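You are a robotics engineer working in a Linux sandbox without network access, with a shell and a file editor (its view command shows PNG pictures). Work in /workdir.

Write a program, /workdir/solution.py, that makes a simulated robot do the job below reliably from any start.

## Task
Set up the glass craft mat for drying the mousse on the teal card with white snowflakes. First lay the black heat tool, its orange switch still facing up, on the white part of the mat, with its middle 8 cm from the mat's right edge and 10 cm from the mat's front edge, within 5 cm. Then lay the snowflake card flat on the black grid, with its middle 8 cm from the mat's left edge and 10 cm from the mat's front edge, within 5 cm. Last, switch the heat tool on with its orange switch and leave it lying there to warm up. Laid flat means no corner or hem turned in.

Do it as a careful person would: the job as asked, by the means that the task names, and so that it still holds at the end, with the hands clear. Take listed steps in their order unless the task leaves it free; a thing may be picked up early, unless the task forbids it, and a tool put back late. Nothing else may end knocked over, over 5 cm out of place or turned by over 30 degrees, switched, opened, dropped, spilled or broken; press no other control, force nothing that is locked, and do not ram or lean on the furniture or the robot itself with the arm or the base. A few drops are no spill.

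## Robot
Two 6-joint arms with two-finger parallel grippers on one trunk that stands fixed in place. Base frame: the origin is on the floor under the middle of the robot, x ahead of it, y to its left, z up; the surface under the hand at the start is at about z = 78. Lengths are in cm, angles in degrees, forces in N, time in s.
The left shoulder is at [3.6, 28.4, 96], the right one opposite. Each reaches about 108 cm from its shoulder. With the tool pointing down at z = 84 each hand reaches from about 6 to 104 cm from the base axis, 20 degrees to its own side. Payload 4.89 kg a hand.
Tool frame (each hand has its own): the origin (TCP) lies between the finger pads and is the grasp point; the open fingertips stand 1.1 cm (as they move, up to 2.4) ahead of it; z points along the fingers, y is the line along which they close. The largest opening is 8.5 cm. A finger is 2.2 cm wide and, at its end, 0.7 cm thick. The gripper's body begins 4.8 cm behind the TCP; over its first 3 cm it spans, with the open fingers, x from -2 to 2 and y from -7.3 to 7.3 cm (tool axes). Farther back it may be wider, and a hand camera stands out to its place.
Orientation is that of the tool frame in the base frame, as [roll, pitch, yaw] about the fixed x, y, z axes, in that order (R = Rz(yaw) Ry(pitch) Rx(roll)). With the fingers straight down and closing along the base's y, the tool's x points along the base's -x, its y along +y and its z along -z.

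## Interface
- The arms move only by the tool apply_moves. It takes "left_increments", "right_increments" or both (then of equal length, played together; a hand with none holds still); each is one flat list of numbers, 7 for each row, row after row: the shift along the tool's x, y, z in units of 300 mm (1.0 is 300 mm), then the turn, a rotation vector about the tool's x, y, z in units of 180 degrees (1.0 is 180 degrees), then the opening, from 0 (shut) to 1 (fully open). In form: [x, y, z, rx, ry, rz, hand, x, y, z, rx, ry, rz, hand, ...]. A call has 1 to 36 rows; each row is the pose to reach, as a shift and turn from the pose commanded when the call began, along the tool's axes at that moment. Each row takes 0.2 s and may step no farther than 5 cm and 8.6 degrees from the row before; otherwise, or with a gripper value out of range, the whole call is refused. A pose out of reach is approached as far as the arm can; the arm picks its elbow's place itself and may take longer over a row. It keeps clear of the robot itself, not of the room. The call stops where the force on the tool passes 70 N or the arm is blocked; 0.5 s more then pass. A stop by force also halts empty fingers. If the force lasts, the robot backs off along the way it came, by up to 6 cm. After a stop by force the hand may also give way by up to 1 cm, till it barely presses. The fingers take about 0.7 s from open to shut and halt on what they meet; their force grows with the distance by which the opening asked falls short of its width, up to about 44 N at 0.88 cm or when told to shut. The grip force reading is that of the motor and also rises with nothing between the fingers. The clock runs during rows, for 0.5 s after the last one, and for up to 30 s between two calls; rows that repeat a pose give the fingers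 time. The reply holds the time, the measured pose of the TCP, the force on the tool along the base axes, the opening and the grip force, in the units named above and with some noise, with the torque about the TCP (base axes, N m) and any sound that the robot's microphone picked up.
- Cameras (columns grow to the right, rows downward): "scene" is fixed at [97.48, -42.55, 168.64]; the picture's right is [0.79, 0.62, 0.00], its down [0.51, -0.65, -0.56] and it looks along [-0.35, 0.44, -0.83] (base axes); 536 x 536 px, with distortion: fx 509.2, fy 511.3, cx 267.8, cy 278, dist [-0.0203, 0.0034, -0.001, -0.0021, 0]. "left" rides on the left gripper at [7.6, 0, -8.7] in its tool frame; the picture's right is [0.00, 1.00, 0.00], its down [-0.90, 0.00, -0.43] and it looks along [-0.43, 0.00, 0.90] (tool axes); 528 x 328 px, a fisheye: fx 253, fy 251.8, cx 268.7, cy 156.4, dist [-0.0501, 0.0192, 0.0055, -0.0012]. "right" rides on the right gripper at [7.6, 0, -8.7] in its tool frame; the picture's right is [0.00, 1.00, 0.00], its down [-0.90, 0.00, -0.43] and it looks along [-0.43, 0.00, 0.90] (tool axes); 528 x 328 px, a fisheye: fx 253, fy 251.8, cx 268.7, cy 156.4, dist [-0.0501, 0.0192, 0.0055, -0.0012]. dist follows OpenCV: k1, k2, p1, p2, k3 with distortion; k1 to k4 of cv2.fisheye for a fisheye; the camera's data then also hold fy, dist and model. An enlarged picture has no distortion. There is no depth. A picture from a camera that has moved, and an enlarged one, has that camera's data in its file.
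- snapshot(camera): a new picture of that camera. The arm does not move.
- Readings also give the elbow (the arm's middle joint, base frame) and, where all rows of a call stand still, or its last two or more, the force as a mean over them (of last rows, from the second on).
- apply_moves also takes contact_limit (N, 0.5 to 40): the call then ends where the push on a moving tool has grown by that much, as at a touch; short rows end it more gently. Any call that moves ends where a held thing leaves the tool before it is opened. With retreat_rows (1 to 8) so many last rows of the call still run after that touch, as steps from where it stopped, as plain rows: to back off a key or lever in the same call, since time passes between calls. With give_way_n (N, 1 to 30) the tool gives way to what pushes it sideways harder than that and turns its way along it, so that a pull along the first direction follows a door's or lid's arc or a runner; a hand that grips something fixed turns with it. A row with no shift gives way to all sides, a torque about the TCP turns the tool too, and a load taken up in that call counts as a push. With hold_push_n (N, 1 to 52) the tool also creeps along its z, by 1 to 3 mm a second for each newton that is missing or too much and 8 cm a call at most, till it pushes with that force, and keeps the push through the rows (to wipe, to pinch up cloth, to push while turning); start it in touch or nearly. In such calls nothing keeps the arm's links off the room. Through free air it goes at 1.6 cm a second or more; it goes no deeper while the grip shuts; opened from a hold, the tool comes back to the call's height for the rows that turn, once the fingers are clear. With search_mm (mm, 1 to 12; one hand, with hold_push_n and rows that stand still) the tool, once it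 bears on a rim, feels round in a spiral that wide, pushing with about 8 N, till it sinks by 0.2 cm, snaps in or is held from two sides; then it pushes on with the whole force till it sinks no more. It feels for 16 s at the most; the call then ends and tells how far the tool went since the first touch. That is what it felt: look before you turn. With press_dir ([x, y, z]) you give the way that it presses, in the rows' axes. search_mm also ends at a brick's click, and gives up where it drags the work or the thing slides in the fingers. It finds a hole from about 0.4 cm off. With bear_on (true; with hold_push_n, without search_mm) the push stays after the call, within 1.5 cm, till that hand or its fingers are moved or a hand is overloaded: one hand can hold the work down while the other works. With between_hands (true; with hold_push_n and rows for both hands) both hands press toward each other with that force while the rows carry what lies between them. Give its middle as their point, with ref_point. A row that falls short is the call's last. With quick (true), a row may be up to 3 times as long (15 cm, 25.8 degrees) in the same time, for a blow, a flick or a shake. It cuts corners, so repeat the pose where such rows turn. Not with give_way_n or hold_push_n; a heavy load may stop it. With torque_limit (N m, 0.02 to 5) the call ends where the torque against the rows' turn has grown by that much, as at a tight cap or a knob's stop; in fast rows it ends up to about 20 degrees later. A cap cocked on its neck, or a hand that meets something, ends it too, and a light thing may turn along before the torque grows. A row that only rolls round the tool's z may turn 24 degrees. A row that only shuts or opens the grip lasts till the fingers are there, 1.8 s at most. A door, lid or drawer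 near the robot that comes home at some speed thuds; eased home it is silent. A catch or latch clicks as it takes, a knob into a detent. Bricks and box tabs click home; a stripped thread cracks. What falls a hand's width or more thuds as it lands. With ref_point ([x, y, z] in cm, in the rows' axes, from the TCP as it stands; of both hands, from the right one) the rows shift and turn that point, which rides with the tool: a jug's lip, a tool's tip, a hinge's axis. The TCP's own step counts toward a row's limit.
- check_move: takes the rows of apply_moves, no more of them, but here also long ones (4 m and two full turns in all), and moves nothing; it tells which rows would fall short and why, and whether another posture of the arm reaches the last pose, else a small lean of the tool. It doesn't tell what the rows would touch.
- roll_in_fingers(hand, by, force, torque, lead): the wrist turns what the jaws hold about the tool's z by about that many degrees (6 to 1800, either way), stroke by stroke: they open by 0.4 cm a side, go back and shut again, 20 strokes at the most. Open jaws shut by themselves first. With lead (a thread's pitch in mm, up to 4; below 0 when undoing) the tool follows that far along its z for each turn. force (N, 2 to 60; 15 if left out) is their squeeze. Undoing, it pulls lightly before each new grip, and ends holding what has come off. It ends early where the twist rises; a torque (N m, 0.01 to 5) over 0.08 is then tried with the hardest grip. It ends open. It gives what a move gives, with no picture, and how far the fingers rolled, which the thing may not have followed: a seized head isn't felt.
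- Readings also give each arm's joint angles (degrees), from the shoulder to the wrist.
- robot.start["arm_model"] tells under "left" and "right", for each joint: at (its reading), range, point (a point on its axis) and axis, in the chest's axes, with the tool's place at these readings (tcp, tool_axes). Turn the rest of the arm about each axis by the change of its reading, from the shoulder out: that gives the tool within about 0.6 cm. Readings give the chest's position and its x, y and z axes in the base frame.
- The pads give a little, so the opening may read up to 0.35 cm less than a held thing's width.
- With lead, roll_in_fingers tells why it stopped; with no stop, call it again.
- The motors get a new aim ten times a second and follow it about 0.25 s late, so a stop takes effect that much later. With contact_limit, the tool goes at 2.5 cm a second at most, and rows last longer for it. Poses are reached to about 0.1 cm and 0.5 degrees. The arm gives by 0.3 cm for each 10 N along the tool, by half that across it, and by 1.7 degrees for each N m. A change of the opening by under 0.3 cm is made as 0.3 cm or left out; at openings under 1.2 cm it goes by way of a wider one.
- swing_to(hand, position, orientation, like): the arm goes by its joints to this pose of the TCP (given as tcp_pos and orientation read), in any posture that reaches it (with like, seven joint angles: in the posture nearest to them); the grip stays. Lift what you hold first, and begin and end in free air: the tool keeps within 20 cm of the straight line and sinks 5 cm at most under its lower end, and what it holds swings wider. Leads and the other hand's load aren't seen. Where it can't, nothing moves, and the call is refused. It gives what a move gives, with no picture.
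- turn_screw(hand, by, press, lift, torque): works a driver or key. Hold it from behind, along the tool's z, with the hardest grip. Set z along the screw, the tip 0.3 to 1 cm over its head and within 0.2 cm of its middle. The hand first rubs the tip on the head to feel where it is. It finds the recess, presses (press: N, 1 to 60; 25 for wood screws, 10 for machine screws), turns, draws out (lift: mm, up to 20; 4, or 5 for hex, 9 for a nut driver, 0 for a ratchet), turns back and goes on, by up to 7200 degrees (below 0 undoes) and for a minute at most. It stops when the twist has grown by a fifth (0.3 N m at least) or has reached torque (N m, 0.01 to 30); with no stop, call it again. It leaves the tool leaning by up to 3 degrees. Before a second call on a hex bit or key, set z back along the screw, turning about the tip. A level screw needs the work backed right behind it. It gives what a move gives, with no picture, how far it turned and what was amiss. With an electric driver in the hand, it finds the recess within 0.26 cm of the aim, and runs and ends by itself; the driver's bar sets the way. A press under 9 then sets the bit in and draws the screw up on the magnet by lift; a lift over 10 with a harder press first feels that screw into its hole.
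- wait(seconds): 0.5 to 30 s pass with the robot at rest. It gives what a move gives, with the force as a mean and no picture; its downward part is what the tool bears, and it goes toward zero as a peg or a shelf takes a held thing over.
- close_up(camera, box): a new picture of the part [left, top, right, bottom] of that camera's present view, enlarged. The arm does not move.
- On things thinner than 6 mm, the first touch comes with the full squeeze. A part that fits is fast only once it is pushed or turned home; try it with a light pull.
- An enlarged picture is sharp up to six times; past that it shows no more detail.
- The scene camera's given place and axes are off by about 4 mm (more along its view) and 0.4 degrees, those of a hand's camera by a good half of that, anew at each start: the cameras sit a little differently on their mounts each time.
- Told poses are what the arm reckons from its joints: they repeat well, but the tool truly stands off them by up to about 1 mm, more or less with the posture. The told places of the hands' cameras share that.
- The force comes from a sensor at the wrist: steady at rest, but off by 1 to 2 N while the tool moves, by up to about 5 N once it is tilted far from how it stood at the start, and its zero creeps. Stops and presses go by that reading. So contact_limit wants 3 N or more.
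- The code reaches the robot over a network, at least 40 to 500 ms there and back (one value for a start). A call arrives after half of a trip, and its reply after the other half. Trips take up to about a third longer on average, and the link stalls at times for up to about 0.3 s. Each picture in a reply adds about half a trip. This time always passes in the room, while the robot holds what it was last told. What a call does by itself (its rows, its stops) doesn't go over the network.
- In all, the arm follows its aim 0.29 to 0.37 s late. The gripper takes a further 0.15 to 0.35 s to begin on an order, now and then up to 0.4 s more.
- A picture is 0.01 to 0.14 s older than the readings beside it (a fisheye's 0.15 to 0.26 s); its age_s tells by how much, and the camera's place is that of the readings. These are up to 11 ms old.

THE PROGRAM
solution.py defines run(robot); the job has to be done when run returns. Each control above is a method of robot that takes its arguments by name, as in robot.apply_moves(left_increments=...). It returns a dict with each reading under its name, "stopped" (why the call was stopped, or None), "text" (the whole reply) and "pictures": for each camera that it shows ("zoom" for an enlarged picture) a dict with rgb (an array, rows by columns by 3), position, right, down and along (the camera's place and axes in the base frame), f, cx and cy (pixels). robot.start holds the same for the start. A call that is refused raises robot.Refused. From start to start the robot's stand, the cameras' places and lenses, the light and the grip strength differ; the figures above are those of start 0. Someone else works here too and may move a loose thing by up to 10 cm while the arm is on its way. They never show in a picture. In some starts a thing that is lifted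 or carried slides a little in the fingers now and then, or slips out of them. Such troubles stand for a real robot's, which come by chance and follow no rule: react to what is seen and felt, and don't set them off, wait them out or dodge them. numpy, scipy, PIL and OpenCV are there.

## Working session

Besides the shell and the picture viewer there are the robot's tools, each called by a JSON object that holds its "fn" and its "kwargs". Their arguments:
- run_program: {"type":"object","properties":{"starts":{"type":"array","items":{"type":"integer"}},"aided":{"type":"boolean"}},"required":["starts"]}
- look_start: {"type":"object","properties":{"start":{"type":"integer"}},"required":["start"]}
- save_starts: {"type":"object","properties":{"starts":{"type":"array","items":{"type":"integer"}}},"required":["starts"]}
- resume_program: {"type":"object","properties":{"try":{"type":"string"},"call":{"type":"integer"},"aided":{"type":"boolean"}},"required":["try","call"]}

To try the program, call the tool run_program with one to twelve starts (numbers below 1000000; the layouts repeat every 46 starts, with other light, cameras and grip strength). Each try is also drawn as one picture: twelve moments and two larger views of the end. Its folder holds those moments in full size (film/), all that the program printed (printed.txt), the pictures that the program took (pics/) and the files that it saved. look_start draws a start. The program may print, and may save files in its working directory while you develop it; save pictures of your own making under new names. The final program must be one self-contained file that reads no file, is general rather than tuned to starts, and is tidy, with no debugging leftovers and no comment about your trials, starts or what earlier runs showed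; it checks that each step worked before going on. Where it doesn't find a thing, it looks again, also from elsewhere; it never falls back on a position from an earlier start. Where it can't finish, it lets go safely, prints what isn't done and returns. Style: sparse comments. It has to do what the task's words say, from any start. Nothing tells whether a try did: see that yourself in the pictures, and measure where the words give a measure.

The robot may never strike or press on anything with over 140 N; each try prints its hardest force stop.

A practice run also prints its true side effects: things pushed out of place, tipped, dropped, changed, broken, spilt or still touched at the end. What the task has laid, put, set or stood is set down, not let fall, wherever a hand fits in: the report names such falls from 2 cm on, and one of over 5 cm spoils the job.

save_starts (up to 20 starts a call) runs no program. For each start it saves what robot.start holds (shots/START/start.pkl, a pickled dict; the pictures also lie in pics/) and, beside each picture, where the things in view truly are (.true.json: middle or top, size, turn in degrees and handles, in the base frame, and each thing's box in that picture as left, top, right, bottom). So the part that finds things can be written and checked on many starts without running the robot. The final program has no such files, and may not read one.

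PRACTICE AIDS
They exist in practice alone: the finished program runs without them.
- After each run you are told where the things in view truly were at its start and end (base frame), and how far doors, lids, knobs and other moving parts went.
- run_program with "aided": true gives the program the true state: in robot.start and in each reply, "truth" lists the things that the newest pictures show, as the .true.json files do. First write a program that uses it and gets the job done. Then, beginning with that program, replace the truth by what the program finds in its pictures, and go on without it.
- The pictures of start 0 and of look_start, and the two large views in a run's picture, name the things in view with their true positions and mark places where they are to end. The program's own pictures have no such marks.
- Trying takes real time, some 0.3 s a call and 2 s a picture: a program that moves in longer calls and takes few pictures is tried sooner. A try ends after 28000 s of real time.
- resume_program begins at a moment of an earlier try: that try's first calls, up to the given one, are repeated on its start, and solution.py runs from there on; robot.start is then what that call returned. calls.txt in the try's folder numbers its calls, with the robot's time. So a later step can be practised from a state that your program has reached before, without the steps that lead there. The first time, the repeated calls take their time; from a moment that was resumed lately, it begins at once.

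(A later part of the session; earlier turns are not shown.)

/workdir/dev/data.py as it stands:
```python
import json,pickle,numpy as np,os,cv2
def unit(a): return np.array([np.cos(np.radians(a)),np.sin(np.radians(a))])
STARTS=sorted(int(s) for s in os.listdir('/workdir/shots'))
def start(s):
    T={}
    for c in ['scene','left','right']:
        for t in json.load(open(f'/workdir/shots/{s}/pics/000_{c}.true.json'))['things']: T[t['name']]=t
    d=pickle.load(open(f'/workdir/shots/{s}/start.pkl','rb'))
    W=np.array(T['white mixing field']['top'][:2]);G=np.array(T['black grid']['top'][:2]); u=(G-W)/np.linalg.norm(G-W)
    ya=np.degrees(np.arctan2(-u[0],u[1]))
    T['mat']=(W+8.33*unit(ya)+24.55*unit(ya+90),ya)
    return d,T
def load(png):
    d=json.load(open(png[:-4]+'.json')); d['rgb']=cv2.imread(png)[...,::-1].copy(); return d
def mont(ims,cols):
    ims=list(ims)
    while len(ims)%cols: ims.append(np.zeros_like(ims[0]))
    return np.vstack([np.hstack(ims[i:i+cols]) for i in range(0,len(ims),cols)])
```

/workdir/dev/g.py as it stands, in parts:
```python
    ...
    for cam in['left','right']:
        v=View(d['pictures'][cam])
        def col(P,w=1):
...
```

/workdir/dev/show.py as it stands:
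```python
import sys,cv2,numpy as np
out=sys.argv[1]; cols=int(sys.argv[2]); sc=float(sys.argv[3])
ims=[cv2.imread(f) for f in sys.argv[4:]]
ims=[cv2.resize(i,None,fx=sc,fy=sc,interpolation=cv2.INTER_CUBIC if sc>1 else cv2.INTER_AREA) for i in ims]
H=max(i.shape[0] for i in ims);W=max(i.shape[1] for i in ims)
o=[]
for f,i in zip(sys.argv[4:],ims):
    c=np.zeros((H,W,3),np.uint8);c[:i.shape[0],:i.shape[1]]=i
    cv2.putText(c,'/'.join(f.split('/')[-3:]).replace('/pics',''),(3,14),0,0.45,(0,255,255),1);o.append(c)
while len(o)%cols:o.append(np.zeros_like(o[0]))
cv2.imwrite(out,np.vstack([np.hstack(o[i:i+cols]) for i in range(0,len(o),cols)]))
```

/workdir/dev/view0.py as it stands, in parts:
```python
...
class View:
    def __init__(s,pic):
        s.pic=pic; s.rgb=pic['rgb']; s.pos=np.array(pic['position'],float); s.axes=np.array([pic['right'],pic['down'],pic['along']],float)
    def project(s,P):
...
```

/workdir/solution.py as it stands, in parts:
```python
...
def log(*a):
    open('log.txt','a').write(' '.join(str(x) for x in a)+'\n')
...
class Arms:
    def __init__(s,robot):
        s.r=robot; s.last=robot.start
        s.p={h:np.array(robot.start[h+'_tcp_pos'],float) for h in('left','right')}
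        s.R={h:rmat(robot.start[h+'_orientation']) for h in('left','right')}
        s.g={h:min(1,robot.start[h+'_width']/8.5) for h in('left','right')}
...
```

View /workdir/dev/a.png

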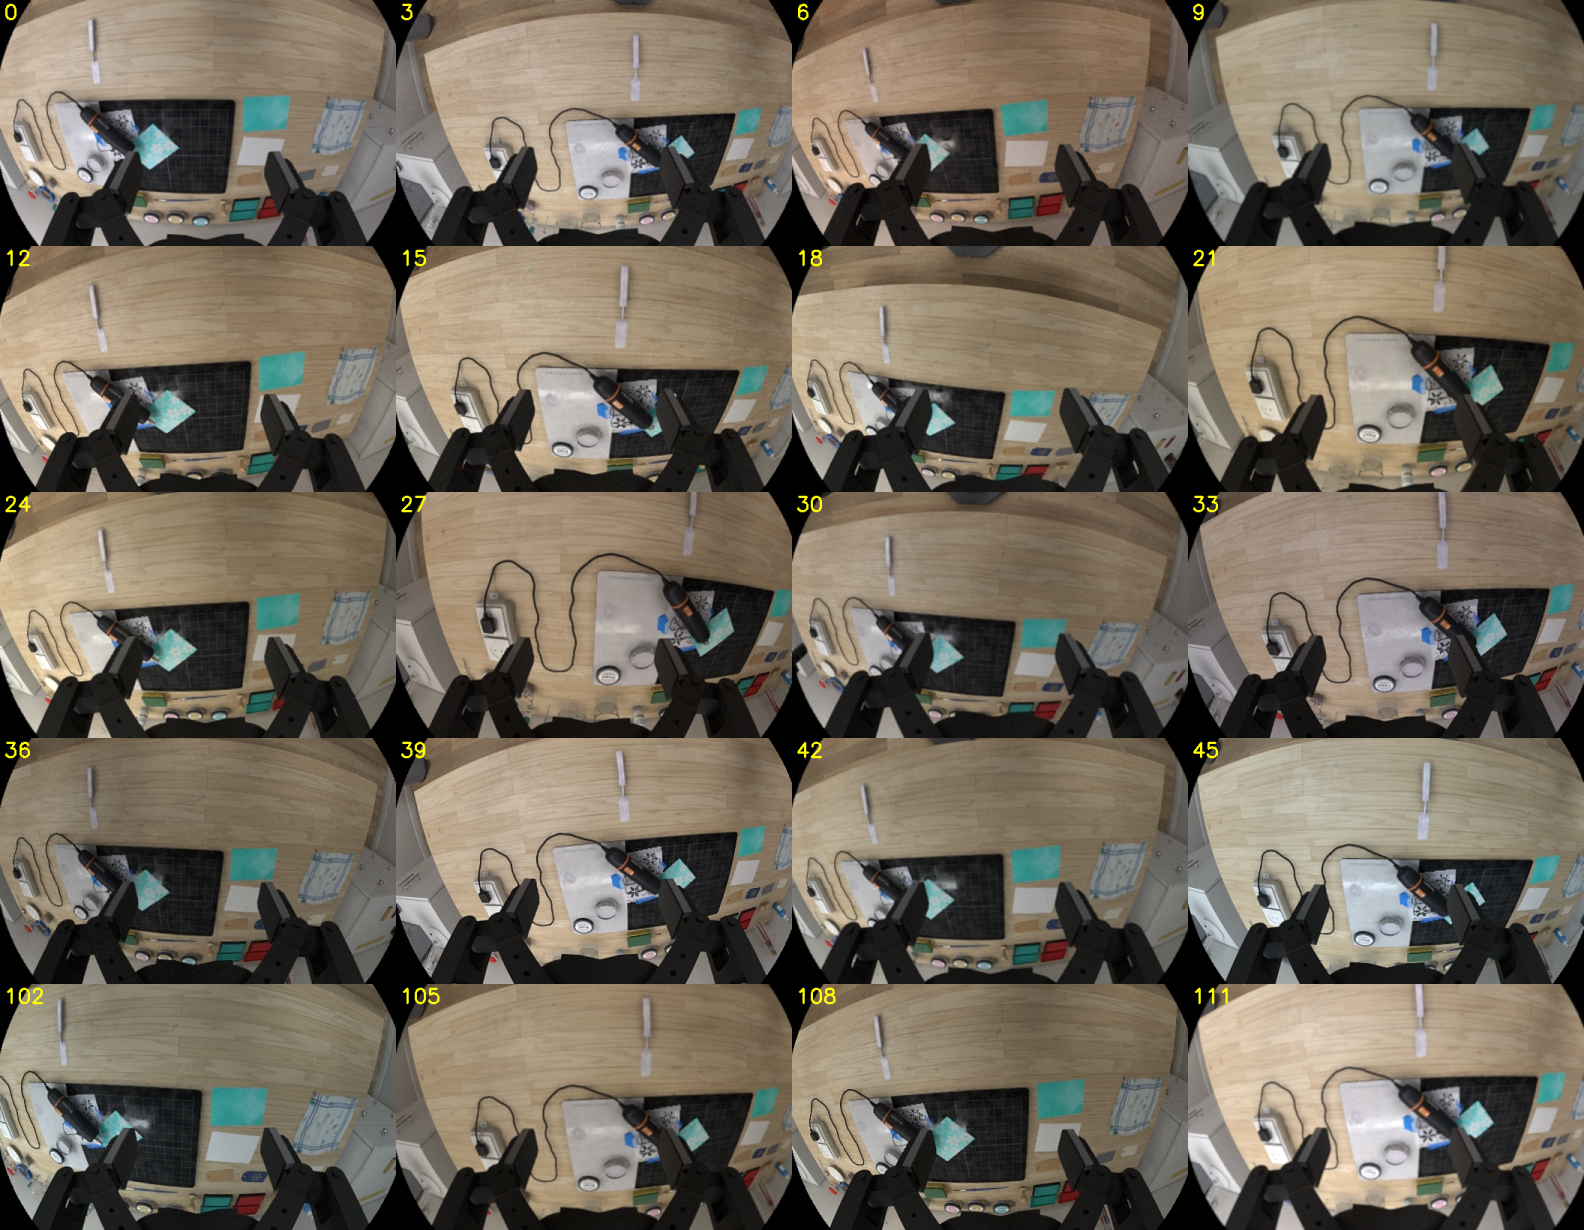

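```bash
cd /workdir; mkdir -p src; cat > src/a_head.py <<'E'
"""Lay the heat tool and the snowflake card in their places on the craft mat, then switch the tool on.

Lengths are in cm, angles in degrees, forces in N, all in the robot's base frame.
"""
import itertools
from typing import NamedTuple

import cv2
import numpy as np
from scipy import ndimage, optimize
from scipy.spatial.transform import Rotation

TABLE_AREA = (35.0, 120.0, -70.0, 60.0)  # x from, x to, y from, y to
MAT_Z = 78.7
MAT_DEPTH, MAT_WIDTH, WHITE_WIDTH = 36.0, 60.0, 20.0
FROM_FRONT, FROM_SIDE = 10.0, 8.0
CARD_SIZE = np.array([14.0, 10.8])
JAR_RADIUS, JAR_TOPS = 3.5, (1.4, 3.0)

# The heat tool's own frame: origin at its middle, x toward the nozzle, z through the switch.
TOOL_RADIUS = 2.6
AXIS_Z = MAT_Z + TOOL_RADIUS
RING_X, RING_WIDTH = -5.6, 0.45
SWITCH = np.array([-3.5, 0.0, 3.15])
SWITCH_SIZE = np.array([2.7, 1.4])
LAMP = np.array([-6.45, 0.0, 2.65])
GRIP = np.array([-3.0, 0.0, -0.2])  # as near to the middle as the wire stand allows
OUTLINE = np.array([(x, 0.0, 2.6) for x in np.linspace(-7.8, 7.2, 7)]  # circles: x, y, radius
                   + [(11.2, 0.0, 1.2), (2.0, -4.6, 2.0), (-3.0, -4.0, 1.2), (-3.0, 4.0, 1.2)])

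UP = np.array([0.0, 0.0, 1.0])


class Unfinished(Exception):
    """A step could not be done."""


def turn(roll=0.0, pitch=0.0, yaw=0.0):
    return Rotation.from_euler("xyz", [roll, pitch, yaw], degrees=True).as_matrix()


def wrap(angle, period=360.0):
    return (angle + period / 2) % period - period / 2


def gap(a, b):
    return float(np.hypot(a[0] - b[0], a[1] - b[1]))


class Pose(NamedTuple):
    x: float
    y: float
    z: float
    roll: float = 0.0
    pitch: float = 0.0
    yaw: float = 0.0

    @property
    def pos(self):
        return np.array(self[:3])

    @property
    def axes(self):
        return turn(*self[3:])

    def at(self, points):
        return self.pos + np.asarray(points, float) @ self.axes.T


E
cat > src/b_see.py <<'E'
# ---------------------------------------------------------------- seeing

class View:
    """One picture with its camera model."""

    def __init__(self, reply, camera):
        self.pic = reply["pictures"][camera]
        self.rgb = np.asarray(self.pic["rgb"], np.float32)
        self.level = max(float(np.percentile(self.rgb.mean(2), 85)), 30.0)
        self.pos = np.array(self.pic["position"], float)
        self.axes = np.array([self.pic[k] for k in ("right", "down", "along")], float)
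        self.hand = None
        if camera != "scene":
            self.hand = (np.array(reply[camera + "_tcp_pos"]), turn(*reply[camera + "_orientation"]),
                         reply[camera + "_width"])

    def project(self, points):
        pic = self.pic
        c = (points - self.pos) @ self.axes.T
        x, y = (c[..., i] / np.maximum(c[..., 2], 1e-2) for i in (0, 1))
        r2 = x * x + y * y
        if pic.get("model") == "fisheye":
            r = np.sqrt(r2) + 1e-9
            t = np.arctan(r)
            gain = t * np.polyval([*pic["dist"][::-1], 1.0], t * t) / r
            x, y = x * gain, y * gain
        else:
            k1, k2, p1, p2, k3 = pic.get("dist", np.zeros(5))
            r2 = np.minimum(r2, 4.0)
            gain = 1 + r2 * (k1 + r2 * (k2 + r2 * k3))
            x, y = (x * gain + 2 * p1 * x * y + p2 * (r2 + 2 * x * x),
                    y * gain + p1 * (r2 + 2 * y * y) + 2 * p2 * x * y)
        return pic["f"] * x + pic["cx"], pic.get("fy", pic["f"]) * y + pic["cy"]

    def sees(self, points):
        """Which points lie in the picture and not behind the camera's own gripper."""
        u, v = self.project(points)
        rays = points - self.pos
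        seen = (u > 1) & (v > 1) & (u < self.rgb.shape[1] - 2) & (v < self.rgb.shape[0] - 2)
        seen &= rays @ self.axes[2] > 0.53 * np.linalg.norm(rays, axis=-1)
        if self.hand:
            tcp, axes, width = self.hand
            eye, rays = (self.pos - tcp) @ axes, rays @ axes
            for x in (1.3, 0.0, -1.3):
                t = (x - eye[0]) / np.minimum(rays[..., 0], -1e-3)
                side = np.abs(eye[1] + t * rays[..., 1]) - width / 2
                back = finger_tip(width) + 0.3 - (eye[2] + t * rays[..., 2])
                finger = (back > 0) & (side > -0.2 - 0.2 * back) & (side < 1.2 + 0.6 * back)
                seen &= ~((t < 1) & (finger | (back > 6.5)))
        return seen

    def sample(self, image, points):
        u, v = self.project(points)
        if image.ndim == 2:
            return ndimage.map_coordinates(image, [v, u], order=1, mode="nearest")
        return cv2.remap(image, u.astype(np.float32), v.astype(np.float32), cv2.INTER_LINEAR)

    def pixels_per_cm(self, point):
        return self.pic["f"] / np.linalg.norm(point - self.pos)


def finger_tip(width):
    """How far the fingertips stand ahead of the TCP."""
    return float(np.interp(width, [0.0, 3.0, 5.0, 6.8, 8.5], [2.4, 2.3, 2.05, 1.7, 1.1]))


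def grid(area, z, step):
    x, y = np.meshgrid(np.arange(area[0], area[1], step), np.arange(area[2], area[3], step), indexing="ij")
    return np.stack([x, y, np.full(x.shape, z)], -1)


def around(point, reach):
    return point[0] - reach, point[0] + reach, point[1] - reach, point[1] + reach


def disc(radius):
    return cv2.getStructuringElement(cv2.MORPH_ELLIPSE, (2 * round(radius) + 1,) * 2)


def peaks(score, spacing, least):
    """Indices of local maxima, best first."""
    found = np.argwhere((score == ndimage.maximum_filter(score, spacing)) & (score > least))
    return sorted(map(tuple, found), key=lambda i: -score[i])


def find_mat(views):
    """Match a black and white rectangle on wood; x points away from the robot, y to the left."""
    step = 0.5
    points = grid(TABLE_AREA, MAT_Z, step)
    cues, count = 0.0, 0.0
    for view in views:
        seen = view.sees(points)
        if not seen.any():
            continue
        rgb = view.sample(view.rgb, points)
        warmth = np.log((rgb[..., 0] + 10) / (rgb[..., 2] + 10))
        wood = (warmth - np.percentile(warmth[seen], 70) + 0.14) / 0.08
        light = (rgb.mean(2) / view.level - 0.48) / 0.2
        cues = cues + np.clip(np.dstack([wood, light]), -1, 1) * seen[..., None]
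        count = count + seen[..., None]
    if not np.any(count):
        return None
    cues = (cues / np.maximum(count, 1)).astype(np.float32)
    offsets = grid(around((0.0, 0.0), 38.0), 0.0, step)
    best, mat = 0.0, None
    for yaw in np.arange(-30.0, 30.1, 1.0):
        x, y, _ = np.moveaxis(offsets @ turn(yaw=yaw), -1, 0)
        outside = np.maximum(np.abs(x) - MAT_DEPTH / 2, np.abs(y) - MAT_WIDTH / 2)
        past_white = y + MAT_WIDTH / 2 - WHITE_WIDTH
        rim = np.clip(outside / step, -1, 1) * (np.abs(outside) < 2)
        divide = -np.clip(past_white / step, -1, 1) * (np.abs(past_white) < 2) * (outside < -2)
        kernel = np.dstack([rim, rim * (past_white > 0) + divide]).astype(np.float32)
        score = sum(cv2.filter2D(cues[..., i], -1, kernel[..., i], borderType=cv2.BORDER_CONSTANT)
                    for i in (0, 1)) / np.abs(kernel).sum()
        if score.max() > best:
            best = score.max()
            mat = Pose(*points[np.unravel_index(score.argmax(), score.shape)], yaw=yaw)
    DBG['mat'] = best  # DEV
    return mat if best > 0.45 else None


class ToolMatch:
    """Compares a pose of the heat tool with a picture by its orange ring and switch on the black body."""

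    def __init__(self, view, near, margin):
        self.view, self.margin = view, margin
        blur = max(0.6, 0.8 * margin * view.pixels_per_cm(near))
        self.orange = cv2.GaussianBlur(orangeness(view), (0, 0), blur)
        self.light = view.rgb.min(2) / view.level
        half, marks = SWITCH_SIZE / 2, []
        for is_orange, (a, b) in ((1, half - margin), (0, half + margin)):
            marks += [(x * half[0], s * b, is_orange) for s in (-1, 1) for x in np.linspace(-0.8, 0.8, 9)]
            marks += [(s * a, y * half[1], is_orange) for s in (-1, 1) for y in np.linspace(-0.6, 0.6, 4)]
        marks = np.array(marks)
        self.switch = SWITCH + marks * (1, 1, 0)
        inner, outer = max(RING_WIDTH / 2 - margin, 0.0), RING_WIDTH / 2 + margin
        ring = [(RING_X + s * dx, TOOL_RADIUS, angle, is_orange) for angle in np.linspace(-0.85, 0.85, 11)
                for s in (-1, 1) for is_orange, dx in ((1, inner), (0, outer))]
        ring += [(RING_X, TOOL_RADIUS + dr, s, is_orange) for s in (-1, 1) * 3
                 for is_orange, dr in ((1, -margin), (0, margin))]
        self.ring = np.array(ring)
        self.expected = np.r_[marks[:, 2], self.ring[:, 3]] - 0.5
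        self.body = np.array([(x, TOOL_RADIUS, angle) for x in (-8.5, -7.5, -1, 1, 3, 5, 7)
                              for angle in (-0.5, 0.0, 0.5)])

    def facing(self, pose, spots):
        """Points round the body; angle 0 faces the camera and +-1 lies on the outline."""
        eye = (self.view.pos - pose.pos) @ pose.axes
        span = np.arccos(min(TOOL_RADIUS / np.hypot(eye[1], eye[2]), 1.0))
        angle = np.arctan2(eye[1], eye[2]) + span * spots[:, 2]
        return np.c_[spots[:, 0], spots[:, 1] * np.sin(angle), spots[:, 1] * np.cos(angle)]

    def score(self, pose):
        values = self.view.sample(self.orange, pose.at(np.r_[self.switch, self.facing(pose, self.ring)]))
        n = len(self.switch)
        switch, ring = (np.mean(4 * self.expected[part] * values[part]) for part in (slice(n), slice(n, None)))
        body = self.view.sample(self.light, pose.at(self.facing(pose, self.body)))
        return (switch + ring) / 2 - 0.3 * np.mean(np.clip(body - 0.5, 0, 0.4)), min(switch, ring)

    def refine(self, pose, moves):
        """The best pose near the given one; each row of moves is a typical change of one free parameter."""
        def changed(amounts):
            return Pose(*(np.array(pose) + amounts @ moves))

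        n = len(moves)
        found = optimize.minimize(lambda a: 5e-4 * a @ a - self.score(changed(a))[0], np.zeros(n),
                                  method="Nelder-Mead", options={"xatol": 0.02, "fatol": 1e-4,
                                                                 "initial_simplex": np.eye(n + 1, n) - 0.2})
        return changed(found.x)


def orangeness(view):
    return np.clip((view.rgb[..., 0] - view.rgb[..., 1]) / view.level, 0.0, 0.45)


def find_tool(view, area=TABLE_AREA):
    """The pose of the heat tool as it lies, or None."""
    step = 0.25
    points = grid(area, AXIS_Z + SWITCH[2], step)
    orange = view.sample(orangeness(view), points) * view.sees(points)
    spot = ndimage.gaussian_filter(orange, 0.5 / step) - ndimage.gaussian_filter(orange, 1.5 / step)
    moves = np.diag([0.2, 0.2, 0.0, 4.0, 0.0, 4.0])[[0, 1, 3, 5]]
    fits = []
    for index in peaks(spot, 7, 0.02)[:6]:
        coarse = ToolMatch(view, points[index], 0.3)
        ray = points[index] - view.pos
        guesses = []
        for roll, yaw in itertools.product(range(-75, 76, 25), range(-180, 180, 15)):
            offset = turn(roll, 0, yaw) @ SWITCH
            switch = view.pos + ray * (AXIS_Z + offset[2] - view.pos[2]) / ray[2]
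            guesses.append(Pose(*(switch - offset), roll, 0.0, yaw))
        pose = coarse.refine(max(guesses, key=lambda g: coarse.score(g)[0] - 1e-4 * abs(g.roll)), moves)
        fits.append((coarse.score(pose)[0], pose))
    if not fits:
        return None
    pose = max(fits)[1]
    pose = ToolMatch(view, pose.at(SWITCH), 0.15).refine(pose, moves / 2)
    score, weaker = ToolMatch(view, pose.at(SWITCH), 0.3).score(pose)
    DBG['tool'] = (score, weaker, sorted(round(f[0], 3) for f in fits)[::-1][:3])  # DEV
    return pose._replace(yaw=wrap(pose.yaw)) if score > 0.07 and weaker > 0.04 else None


E
cat > dev/build.sh <<'E'
#!/bin/bash
# dev build keeps the lines marked DEV; the final build strips them
cd /workdir
(cat src/a_head.py; echo "DBG = {}"; cat src/b_see.py src/c_*.py src/d_*.py 2>/dev/null) > dev/sol.py
if [ "$1" = final ]; then cat src/a_head.py src/b_see.py src/c_*.py src/d_*.py | grep -v '# DEV$' > solution.py
elif [ "$1" = run ]; then cat dev/sol.py dev/logging_tail.py > solution.py; fi
E
chmod +x dev/build.sh; dev/build.sh
cat > dev/t1.py <<'E'
import sys,time; sys.path.insert(0,'dev')
from sol import *
from data import *
M=[];TT={c:[] for c in('left','right','scene')}
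t0=time.time()
for s in STARTS:
    d,T=start(s); c,ya=T['mat']; h=T['heat tool']
    V={k:View(d,k) for k in TT}
    m=find_mat([V['left'],V['right']])
    M.append([*((np.array(m[:2])-c) if m else (99,99)),m.yaw-ya if m else 99,DBG['mat']])
    for k in TT:
        DBG['tool']=None
        p=find_tool(V[k])
        e=None if p is None else (gap(p,h['centre']),wrap(p.yaw-h['yaw']),p.roll)
        TT[k].append((s,e,DBG['tool']))
print('time/start',(time.time()-t0)/len(STARTS))
M=np.array(M); print('mat mean',M.mean(0).round(2),'min',M.min(0).round(2),'max',M.max(0).round(2))
for k,r in TT.items():
    ok=[(s,e,g) for s,e,g in r if e]; E=np.array([e for s,e,g in ok])
    print(k,len(ok),'of',len(r),'err pct',np.percentile(np.abs(E),[50,90,100],axis=0).round(1).T.tolist(),'score',np.percentile([g[0] for s,e,g in ok],[0,10,50]).round(3),np.percentile([g[1] for s,e,g in ok],[0,10,50]).round(3))
    print('  bad',[(s,np.round(e,1).tolist(),np.round(g[:2],3).tolist()) for s,e,g in ok if e[0]>2.5][:6])
    print('  miss',[(s,g and np.round(g[:2],3).tolist()) for s,e,g in r if not e][:8])
E
python3 dev/t1.py
```

```text
time/start 1.9839515717406022
mat mean [-0.43 -0.3   0.32  0.75] min [-1.39 -0.77 -0.63  0.65] max [0.24 0.13 1.37 0.83]
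left 55 of 76 err pct [[0.5, 0.8, 2.0], [1.1, 2.9, 13.8], [5.2, 8.1, 79.6]] score [0.07  0.077 0.088] [0.042 0.055 0.065]
  bad []
  miss [(8, [0.043, 0.014]), (10, [0.048, 0.036]), (12, [0.021, 0.036]), (14, [0.044, 0.008]), (18, [0.062, 0.048]), (23, [0.067, 0.063]), (24, [0.037, -0.001]), (32, [0.062, 0.021])]
right 72 of 76 err pct [[0.4, 0.8, 1.2], [1.0, 3.0, 5.1], [1.5, 3.1, 4.9]] score [0.085 0.093 0.111] [0.04  0.048 0.058]
  bad []
  miss [(26, [0.038, 0.006]), (110, [0.086, 0.039]), (112, [0.087, 0.038]), (116, [0.044, 0.026])]
scene 54 of 76 err pct [[0.8, 1.6, 2.6], [1.0, 3.4, 9.9], [3.2, 5.7, 18.6]] score [0.071 0.083 0.111] [0.04  0.042 0.057]
  bad [(30, [2.6, -6.5, -5.7], [0.085, 0.044])]
  miss [(2, [0.084, 0.037]), (3, [0.094, 0.038]), (6, [0.118, 0.035]), (8, [0.096, 0.028]), (12, [0.1, 0.024]), (16, [0.093, 0.038]), (18, [0.091, 0.022]), (19, [0.086, 0.025])]
```

```bash
cd /workdir; cat > dev/runview.py <<'E'
import sys,time,glob,json; sys.path.insert(0,'dev')
from sol import *
from data import *
def rview(png,width=6.8):
    pic=load(png); cam=png.split('_')[-1][:-4]
    if cam in('scene','zoom'): return View({'pictures':{'scene':pic}},'scene')
    A=np.array([pic['right'],pic['down'],pic['along']]).T
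    B=np.array([[0,1,0],[-.9026,0,-.4305],[-.4305,0,.9026]]).T
    R=Rotation.from_matrix(A@B.T); tcp=np.array(pic['position'])-R.apply([7.6,0,-8.7])
    return View({'pictures':{cam:pic},cam+'_tcp_pos':tcp,cam+'_orientation':R.as_euler('xyz',degrees=True),cam+'_width':width},cam)
E
cat > dev/t2.py <<'E'
from runview import *
for s in [3,4,6,7,8,9,10,11,12,13]:
    d,T=start(s); h=T['heat tool']; sw=T['heat tool switch']; ya=np.degrees(np.arctan2(-sw['axis'][0],sw['axis'][1]))
    fs=sorted(glob.glob(f'runs/008_start{s}/pics/*_right.png'))
    out=[]
    for f in fs[2:5]:
        v=rview(f); p=find_tool(v,around(h['centre'],18))
        out.append('None'+str(np.round(DBG['tool'][:2],2)) if p is None else '%5.2f %5.2f y%4.1f r%4.1f s%.2f/%.2f'%(*((np.array(p[:2])-h['centre'][:2])@turn(yaw=ya)[:2,:2]),p.yaw-ya,p.roll,*DBG['tool'][:2]))
    print(s,' | '.join(out))
    if s in(3,7,12):
        ref=None
        for f in fs[4:9]:
            v=rview(f,5.17); tcp,R,_=v.hand; hy=np.degrees(np.arctan2(-R[1,0],-R[0,0]))
            g=Pose(*(tcp-turn(yaw=hy)@[-2.6,0,-0.1]),0,0,hy)
            u=unit(hy)
            moves=np.array([[*(0.1*u),0,0,0,0],[-.1*u[1],.1*u[0],0,0,0,0],[0,0,.1,0,0,0],[0,0,-.1,0,2,0],[0,0,0,2,0,0]])
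            p=ToolMatch(v,g.at(SWITCH),0.3).refine(g,moves*2)
            m=ToolMatch(v,g.at(SWITCH),0.12); p=m.refine(p,moves)
            print('     ',f[-13:],np.round((p.pos-g.pos)@g.axes,2),np.round(p[3:5],1),np.round(m.score(p),3))
E
python3 dev/t2.py; grep -h "heat tool'," runs/008_start7/log.txt runs/008_start12/log.txt | cut -c26-; P=runs/008_start7/pics; python3 dev/show.py dev/a.png 3 1 $(ls $P/*_right.png | sed -n '5p;7p;8p')
```

```text
3 -0.01 -0.05 y-0.5 r 0.1 s0.18/0.13 |  0.01  0.07 y-0.7 r-0.3 s0.16/0.12 | -0.11  0.79 y 5.5 r 6.8 s0.09/0.07
      011_right.png [ 0.21 -0.07  0.22] [-0.4 -4. ] [0.117 0.113]
      015_right.png [0.22 0.   0.22] [ 0.4 -4.1] [0.115 0.105]
      017_right.png [0.32 0.01 0.37] [ 0.5 -6.1] [0.087 0.065]
      020_right.png [0.33 0.01 0.06] [ 0.3 -2.9] [0.093 0.073]
      022_right.png [0.34 0.01 0.06] [ 0.3 -2.9] [0.091 0.074]
4 -0.17  0.30 y-0.5 r-0.0 s0.16/0.12 | -0.21  0.26 y-0.5 r-0.0 s0.15/0.11 | -0.36  0.95 y 5.2 r 6.7 s0.09/0.07
6 -0.02  0.04 y 0.1 r-0.4 s0.20/0.14 | -0.05  0.02 y-0.3 r-0.7 s0.18/0.13 | None[0.07 0.01]
7 -0.01  0.08 y 0.2 r 0.0 s0.19/0.14 | -0.04  0.09 y 0.0 r-0.5 s0.17/0.12 | None[0.07 0.01]
      012_right.png [0.25 0.1  0.15] [-0.2 -4.4] [0.129 0.129]
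      015_right.png [ 0.25 -0.02  0.17] [-0.7 -3.8] [0.12  0.112]
      018_right.png [ 0.34 -0.03  0.33] [-1.  -5.8] [0.09  0.072]
      020_right.png [ 0.32 -0.01 -0.05] [-0.5 -2.1] [0.092 0.07 ]
      023_right.png [ 0.33 -0.02 -0.06] [-0.6 -2.1] [0.091 0.072]
8 -0.13  0.07 y 0.7 r 1.7 s0.17/0.13 | -0.15  0.09 y 0.7 r 1.3 s0.14/0.11 | -0.24  0.48 y 3.9 r 4.8 s0.08/0.06
9 -0.22  0.16 y 0.2 r 0.2 s0.16/0.12 | -0.23  0.16 y 0.2 r 0.2 s0.14/0.11 | -0.40  0.10 y-0.4 r-1.0 s0.08/0.06
10  0.03 -0.12 y-0.0 r 1.4 s0.17/0.13 |  0.00 -0.02 y 0.5 r 1.7 s0.15/0.11 |  0.15  0.15 y 2.5 r 3.6 s0.09/0.07
11 -0.31 -0.06 y 0.4 r 1.2 s0.19/0.15 | -0.12 -0.05 y 0.6 r 0.8 s0.17/0.13 |  0.16  0.04 y 0.9 r 1.0 s0.10/0.07
12 -0.29 -0.17 y-0.4 r-0.2 s0.17/0.13 | -0.31 -0.12 y-0.3 r-0.4 s0.15/0.11 | -0.26  0.28 y 3.2 r 3.3 s0.09/0.07
      012_right.png [ 0.05 -0.24  0.57] [-1.  -6.6] [0.12  0.119]
      015_right.png [ 0.05 -0.21  0.56] [-0.4 -6.6] [0.116 0.112]
      018_right.png [ 0.15 -0.19  0.3 ] [-0.8 -5.3] [0.078 0.061]
      020_right.png [ 0.15 -0.2   0.33] [-1.  -5.4] [0.093 0.073]
      023_right.png [ 0.15 -0.2   0.33] [-0.7 -5.5] [0.093 0.073]
13 -0.15 -0.01 y-0.0 r-0.0 s0.19/0.14 | -0.18  0.01 y-0.1 r-0.4 s0.17/0.13 | -0.09  0.45 y 3.1 r 3.0 s0.10/0.08
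 'centre': [77.0, -7.8, 84.0], 'yaw': 49.0, 'tilt': 1}
 'centre': [74.9, -9.9, 84.1], 'yaw': -2.0, 'tilt': 1}
 'centre': [76.2, -22.9, 83.6], 'yaw': -2.0, 'tilt': 4}
 'centre': [79.2, -22.8, 83.6], 'yaw': -2.0, 'tilt': 4}
 'centre': [75.4, -3.3, 84.0], 'yaw': 49.0, 'tilt': 0}
 'centre': [73.3, -5.4, 83.5], 'yaw': -1.0, 'tilt': 4}
 'centre': [74.8, -18.5, 83.5], 'yaw': -1.0, 'tilt': 4}
 'centre': [77.8, -18.3, 83.5], 'yaw': -1.0, 'tilt': 4}
```

View /workdir/dev/a.png

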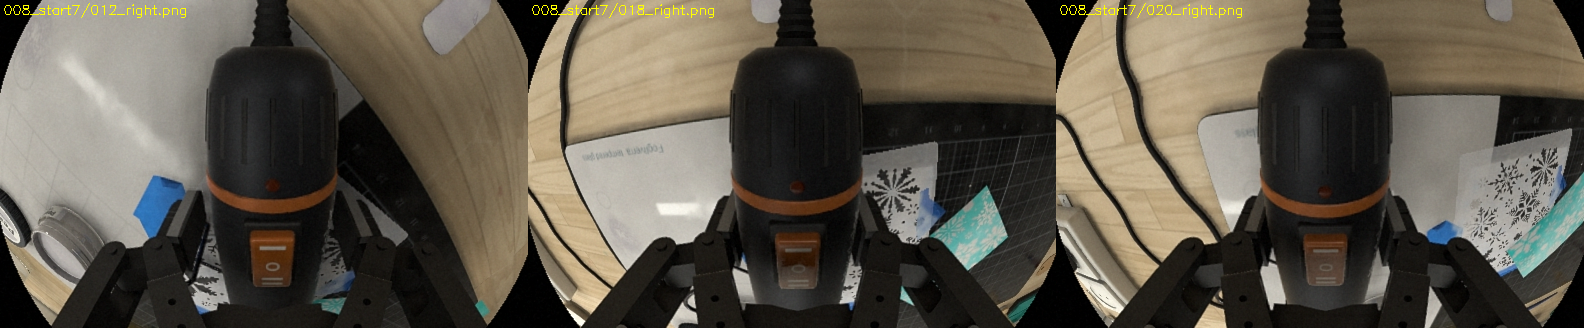

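```bash
cd /workdir; cat > dev/t3.py <<'E'
from runview import *
def ring_fit(v,g):
    # least squares on the ring's centre line and ends
    def resid(pose):
        return None
class Ring(ToolMatch):
    def score(s,pose):
        val=s.view.sample(s.orange,pose.at(s.facing(pose,s.ring)))
        x=np.mean(4*s.expected[len(s.switch):]*val); return 5*x,x
for s in [3,4,6,7,8,9,10,11,12,13]:
    fs=sorted(glob.glob(f'runs/008_start{s}/pics/*_right.png')); ref=None; out=[]
    for f in fs[4:9]:
        v=rview(f,5.17); tcp,R,_=v.hand; hy=np.degrees(np.arctan2(-R[1,0],-R[0,0]))
        A=R@np.diag([-1,1,-1.]); e=Rotation.from_matrix(A).as_euler('xyz',degrees=True)
        g=Pose(*(tcp-A@[-2.6,0,-0.1]),*e)
        u=unit(hy)
        moves=np.array([[*(0.1*u),0,0,0,0],[-.1*u[1],.1*u[0],0,0,0,0],[0,0,.1,0,0,0],[0,0,-.1,0,2,0]])
        p=Ring(v,g.at(SWITCH),0.3).refine(g,moves*2)
        m=Ring(v,g.at(SWITCH),0.12); p=m.refine(p,moves); p=m.refine(p,moves)
        r=np.r_[(p.pos-g.pos)@g.axes,p.pitch-g.pitch]
        if ref is None: ref=r; out.append('ref %5.2f %5.2f %4.1f'%(r[0],r[2],r[3]))
        else: out.append('%5.2f %5.2f %4.1f (%.2f)'%(*(r-ref)[[0,2,3]],m.score(p)[1]))
    tr=[l.split("'centre': ")[1].strip() for l in open(f'runs/008_start{s}/log.txt') if "'heat tool'," in l]
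    print(s,' | '.join(out),'  true',[(t.split(',')[2][1:5],t[-2]) for t in tr])
E
python3 dev/t3.py
```

```text
3 ref  0.69  1.13 -15.1 | -0.11 -0.13  2.1 (0.14) | -0.00 -0.14  1.0 (0.12) |  0.22 -0.26  1.0 (0.13) |  0.30 -0.22 -0.1 (0.12)   true [('84.0', '1'), ('83.9', '1'), ('83.6', '4'), ('83.6', '4')]
4 ref  0.38  0.88 -12.9 |  0.01 -0.06  0.4 (0.13) |  0.11 -0.04 -0.8 (0.11) |  0.14  0.01 -1.6 (0.13) |  0.09 -0.03 -0.8 (0.13)   true [('84.0', '0'), ('84.0', '0'), ('84.0', '0'), ('84.0', '0')]
6 ref  0.43  1.37 -14.1 | -0.05 -0.01  0.7 (0.15) |  0.34 -0.09 -2.0 (0.12) |  0.28 -0.11 -1.1 (0.14) |  0.38 -0.11 -2.2 (0.14)   true [('84.1', '0'), ('83.8', '2'), ('83.8', '2'), ('83.8', '2')]
7 ref  0.59  0.86 -12.5 |  0.06  0.18 -1.4 (0.14) |  0.16  0.18 -2.4 (0.12) |  0.45 -0.04 -2.4 (0.13) |  0.37 -0.09 -1.3 (0.12)   true [('84.0', '1'), ('84.1', '1'), ('83.6', '4'), ('83.6', '4')]
8 ref  0.60  1.09 -14.6 | -0.06 -0.01  0.7 (0.12) | -0.04 -0.13  1.4 (0.10) |  0.01 -0.04  0.2 (0.12) | -0.00 -0.02  0.1 (0.12)   true [('84.0', '0'), ('84.0', '1'), ('84.0', '1'), ('84.0', '1')]
9 ref  0.45  0.59 -12.2 |  0.03 -0.02 -0.3 (0.12) |  0.12 -0.02 -1.4 (0.10) |  0.11 -0.00 -1.4 (0.13) |  0.13 -0.04 -1.2 (0.12)   true [('84.0', '0'), ('84.0', '0'), ('84.0', '0'), ('84.0', '0')]
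10 ref  0.75  1.51 -15.1 |  0.00  0.02 -0.2 (0.13) |  0.05 -0.04 -0.1 (0.11) |  0.03 -0.01 -0.2 (0.13) |  0.06 -0.03 -0.3 (0.12)   true [('84.0', '1'), ('84.0', '1'), ('84.0', '1'), ('84.0', '1')]
11 ref  0.31  1.79 -13.8 |  0.02 -0.03  0.0 (0.15) |  0.14  0.02 -1.7 (0.12) |  0.10  0.05 -1.5 (0.15) |  0.10  0.05 -1.5 (0.14)   true [('84.0', '0'), ('84.0', '0'), ('84.1', '0'), ('84.0', '0')]
12 ref  0.16  1.31 -13.0 |  0.01  0.01 -0.4 (0.13) |  0.32 -0.31 -0.6 (0.10) |  0.33 -0.29 -0.7 (0.12) |  0.22 -0.33  0.7 (0.12)   true [('84.0', '0'), ('83.5', '4'), ('83.5', '4'), ('83.5', '4')]
13 ref  0.38  1.38 -14.1 | -0.11 -0.14  2.2 (0.14) |  0.11 -0.02 -1.1 (0.12) |  0.04 -0.08  0.2 (0.14) |  0.05 -0.07  0.1 (0.14)   true [('84.0', '0'), ('83.9', '0'), ('83.9', '0'), ('84.0', '0')]
```

```bash
cd /workdir; cat > dev/t3.py <<'E'
from runview import *
def ring_place(v,g):
    xs=np.arange(-2.5,2.5,0.02)
    pts=np.array([[(RING_X+x,y,TOOL_RADIUS) for y in np.linspace(-.6,.6,7)] for x in xs])
    prof=v.sample(orangeness(v),g.at(pts)).mean(1)
    w=RING_WIDTH/0.02
    band=ndimage.uniform_filter1d(prof,int(w))
    sc=band-np.maximum(np.roll(band,int(w*1.1)),np.roll(band,-int(w*1.1)))
    sc=ndimage.gaussian_filter1d(sc,3)
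    return xs[sc.argmax()],sc.max()
for s in [3,4,6,7,8,9,10,11,12,13]:
    fs=sorted(glob.glob(f'runs/008_start{s}/pics/*_right.png')); ref=None; out=[]
    for f in fs[4:9]:
        v=rview(f,5.17); tcp,R,_=v.hand
        A=R@np.diag([-1,1,-1.]); e=Rotation.from_matrix(A).as_euler('xyz',degrees=True)
        g=Pose(*(tcp-A@[-2.6,0,-0.1]),*e)
        x,q=ring_place(v,g)
        out.append('%5.2f (%.2f)'%(x,q))
    tr=[l.split("'centre': ")[1].strip() for l in open(f'runs/008_start{s}/log.txt') if "'heat tool'," in l]
    print(s,' | '.join(out),'  true',[(t.split(',')[2][1:5],t[-2]) for t in tr])
E
python3 dev/t3.py
cat > dev/t4.py <<'E'
from runview import *
ims=[];cards=[]
for s in [3,4,6,7,8,9,10,11]:
    d,T=start(s); c,ya=T['mat']
    fs=sorted(glob.glob(f'runs/008_start{s}/pics/*_right.png'))
    for v in ([View(d,'right'),rview(fs[2])] if s<8 else []):
        P=grid((c[0]-20,c[0]+20,c[1]-32,c[1]+2),81.0,0.125)
        ims.append((v.sample(v.rgb,P)*(0.5+0.5*v.sees(P)[...,None])).astype(np.uint8)[::-1,::-1,::-1])
    fs=sorted(glob.glob(f'runs/008_start{s}/pics/*_left.png'))
    v=rview(fs[3]); P=grid(around(T['teal snowflake card']['centre'],13.6),78.72,0.1)
    if s<8:
      for v in (rview(fs[2]),rview(fs[3])): cards.append((v.sample(v.rgb,P)*(0.5+0.5*v.sees(P)[...,None])).astype(np.uint8)[::-1,::-1,::-1][:272,:272])
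ims=[i[:320,:272] for i in ims]
cv2.imwrite('dev/a.png',np.vstack([mont(ims,4),mont(cards,4)]))
E
python3 dev/t4.py
```

```text
3 -0.06 (0.22) | -0.08 (0.21) | -0.06 (0.18) |  0.06 (0.22) |  0.06 (0.21)   true [('84.0', '1'), ('83.9', '1'), ('83.6', '4'), ('83.6', '4')]
4 -0.32 (0.20) | -0.32 (0.20) | -0.32 (0.17) | -0.32 (0.20) | -0.32 (0.20)   true [('84.0', '0'), ('84.0', '0'), ('84.0', '0'), ('84.0', '0')]
6 -0.04 (0.23) | -0.04 (0.23) |  0.04 (0.20) |  0.04 (0.24) |  0.04 (0.23)   true [('84.1', '0'), ('83.8', '2'), ('83.8', '2'), ('83.8', '2')]
7 -0.12 (0.23) | -0.06 (0.22) | -0.06 (0.19) |  0.06 (0.22) |  0.06 (0.21)   true [('84.0', '1'), ('84.1', '1'), ('83.6', '4'), ('83.6', '4')]
8 -0.12 (0.20) | -0.12 (0.19) | -0.12 (0.17) | -0.12 (0.19) | -0.12 (0.19)   true [('84.0', '0'), ('84.0', '1'), ('84.0', '1'), ('84.0', '1')]
9 -0.38 (0.19) | -0.40 (0.19) | -0.40 (0.17) | -0.40 (0.21) | -0.38 (0.20)   true [('84.0', '0'), ('84.0', '0'), ('84.0', '0'), ('84.0', '0')]
10  0.28 (0.20) |  0.30 (0.20) |  0.30 (0.18) |  0.30 (0.20) |  0.30 (0.20)   true [('84.0', '1'), ('84.0', '1'), ('84.0', '1'), ('84.0', '1')]
11  0.22 (0.21) |  0.20 (0.21) |  0.22 (0.18) |  0.20 (0.22) |  0.20 (0.21)   true [('84.0', '0'), ('84.0', '0'), ('84.1', '0'), ('84.0', '0')]
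12 -0.24 (0.19) | -0.26 (0.20) | -0.20 (0.17) | -0.18 (0.19) | -0.18 (0.20)   true [('84.0', '0'), ('83.5', '4'), ('83.5', '4'), ('83.5', '4')]
13 -0.08 (0.22) | -0.08 (0.21) | -0.08 (0.18) | -0.08 (0.23) | -0.08 (0.23)   true [('84.0', '0'), ('83.9', '0'), ('83.9', '0'), ('84.0', '0')]
```

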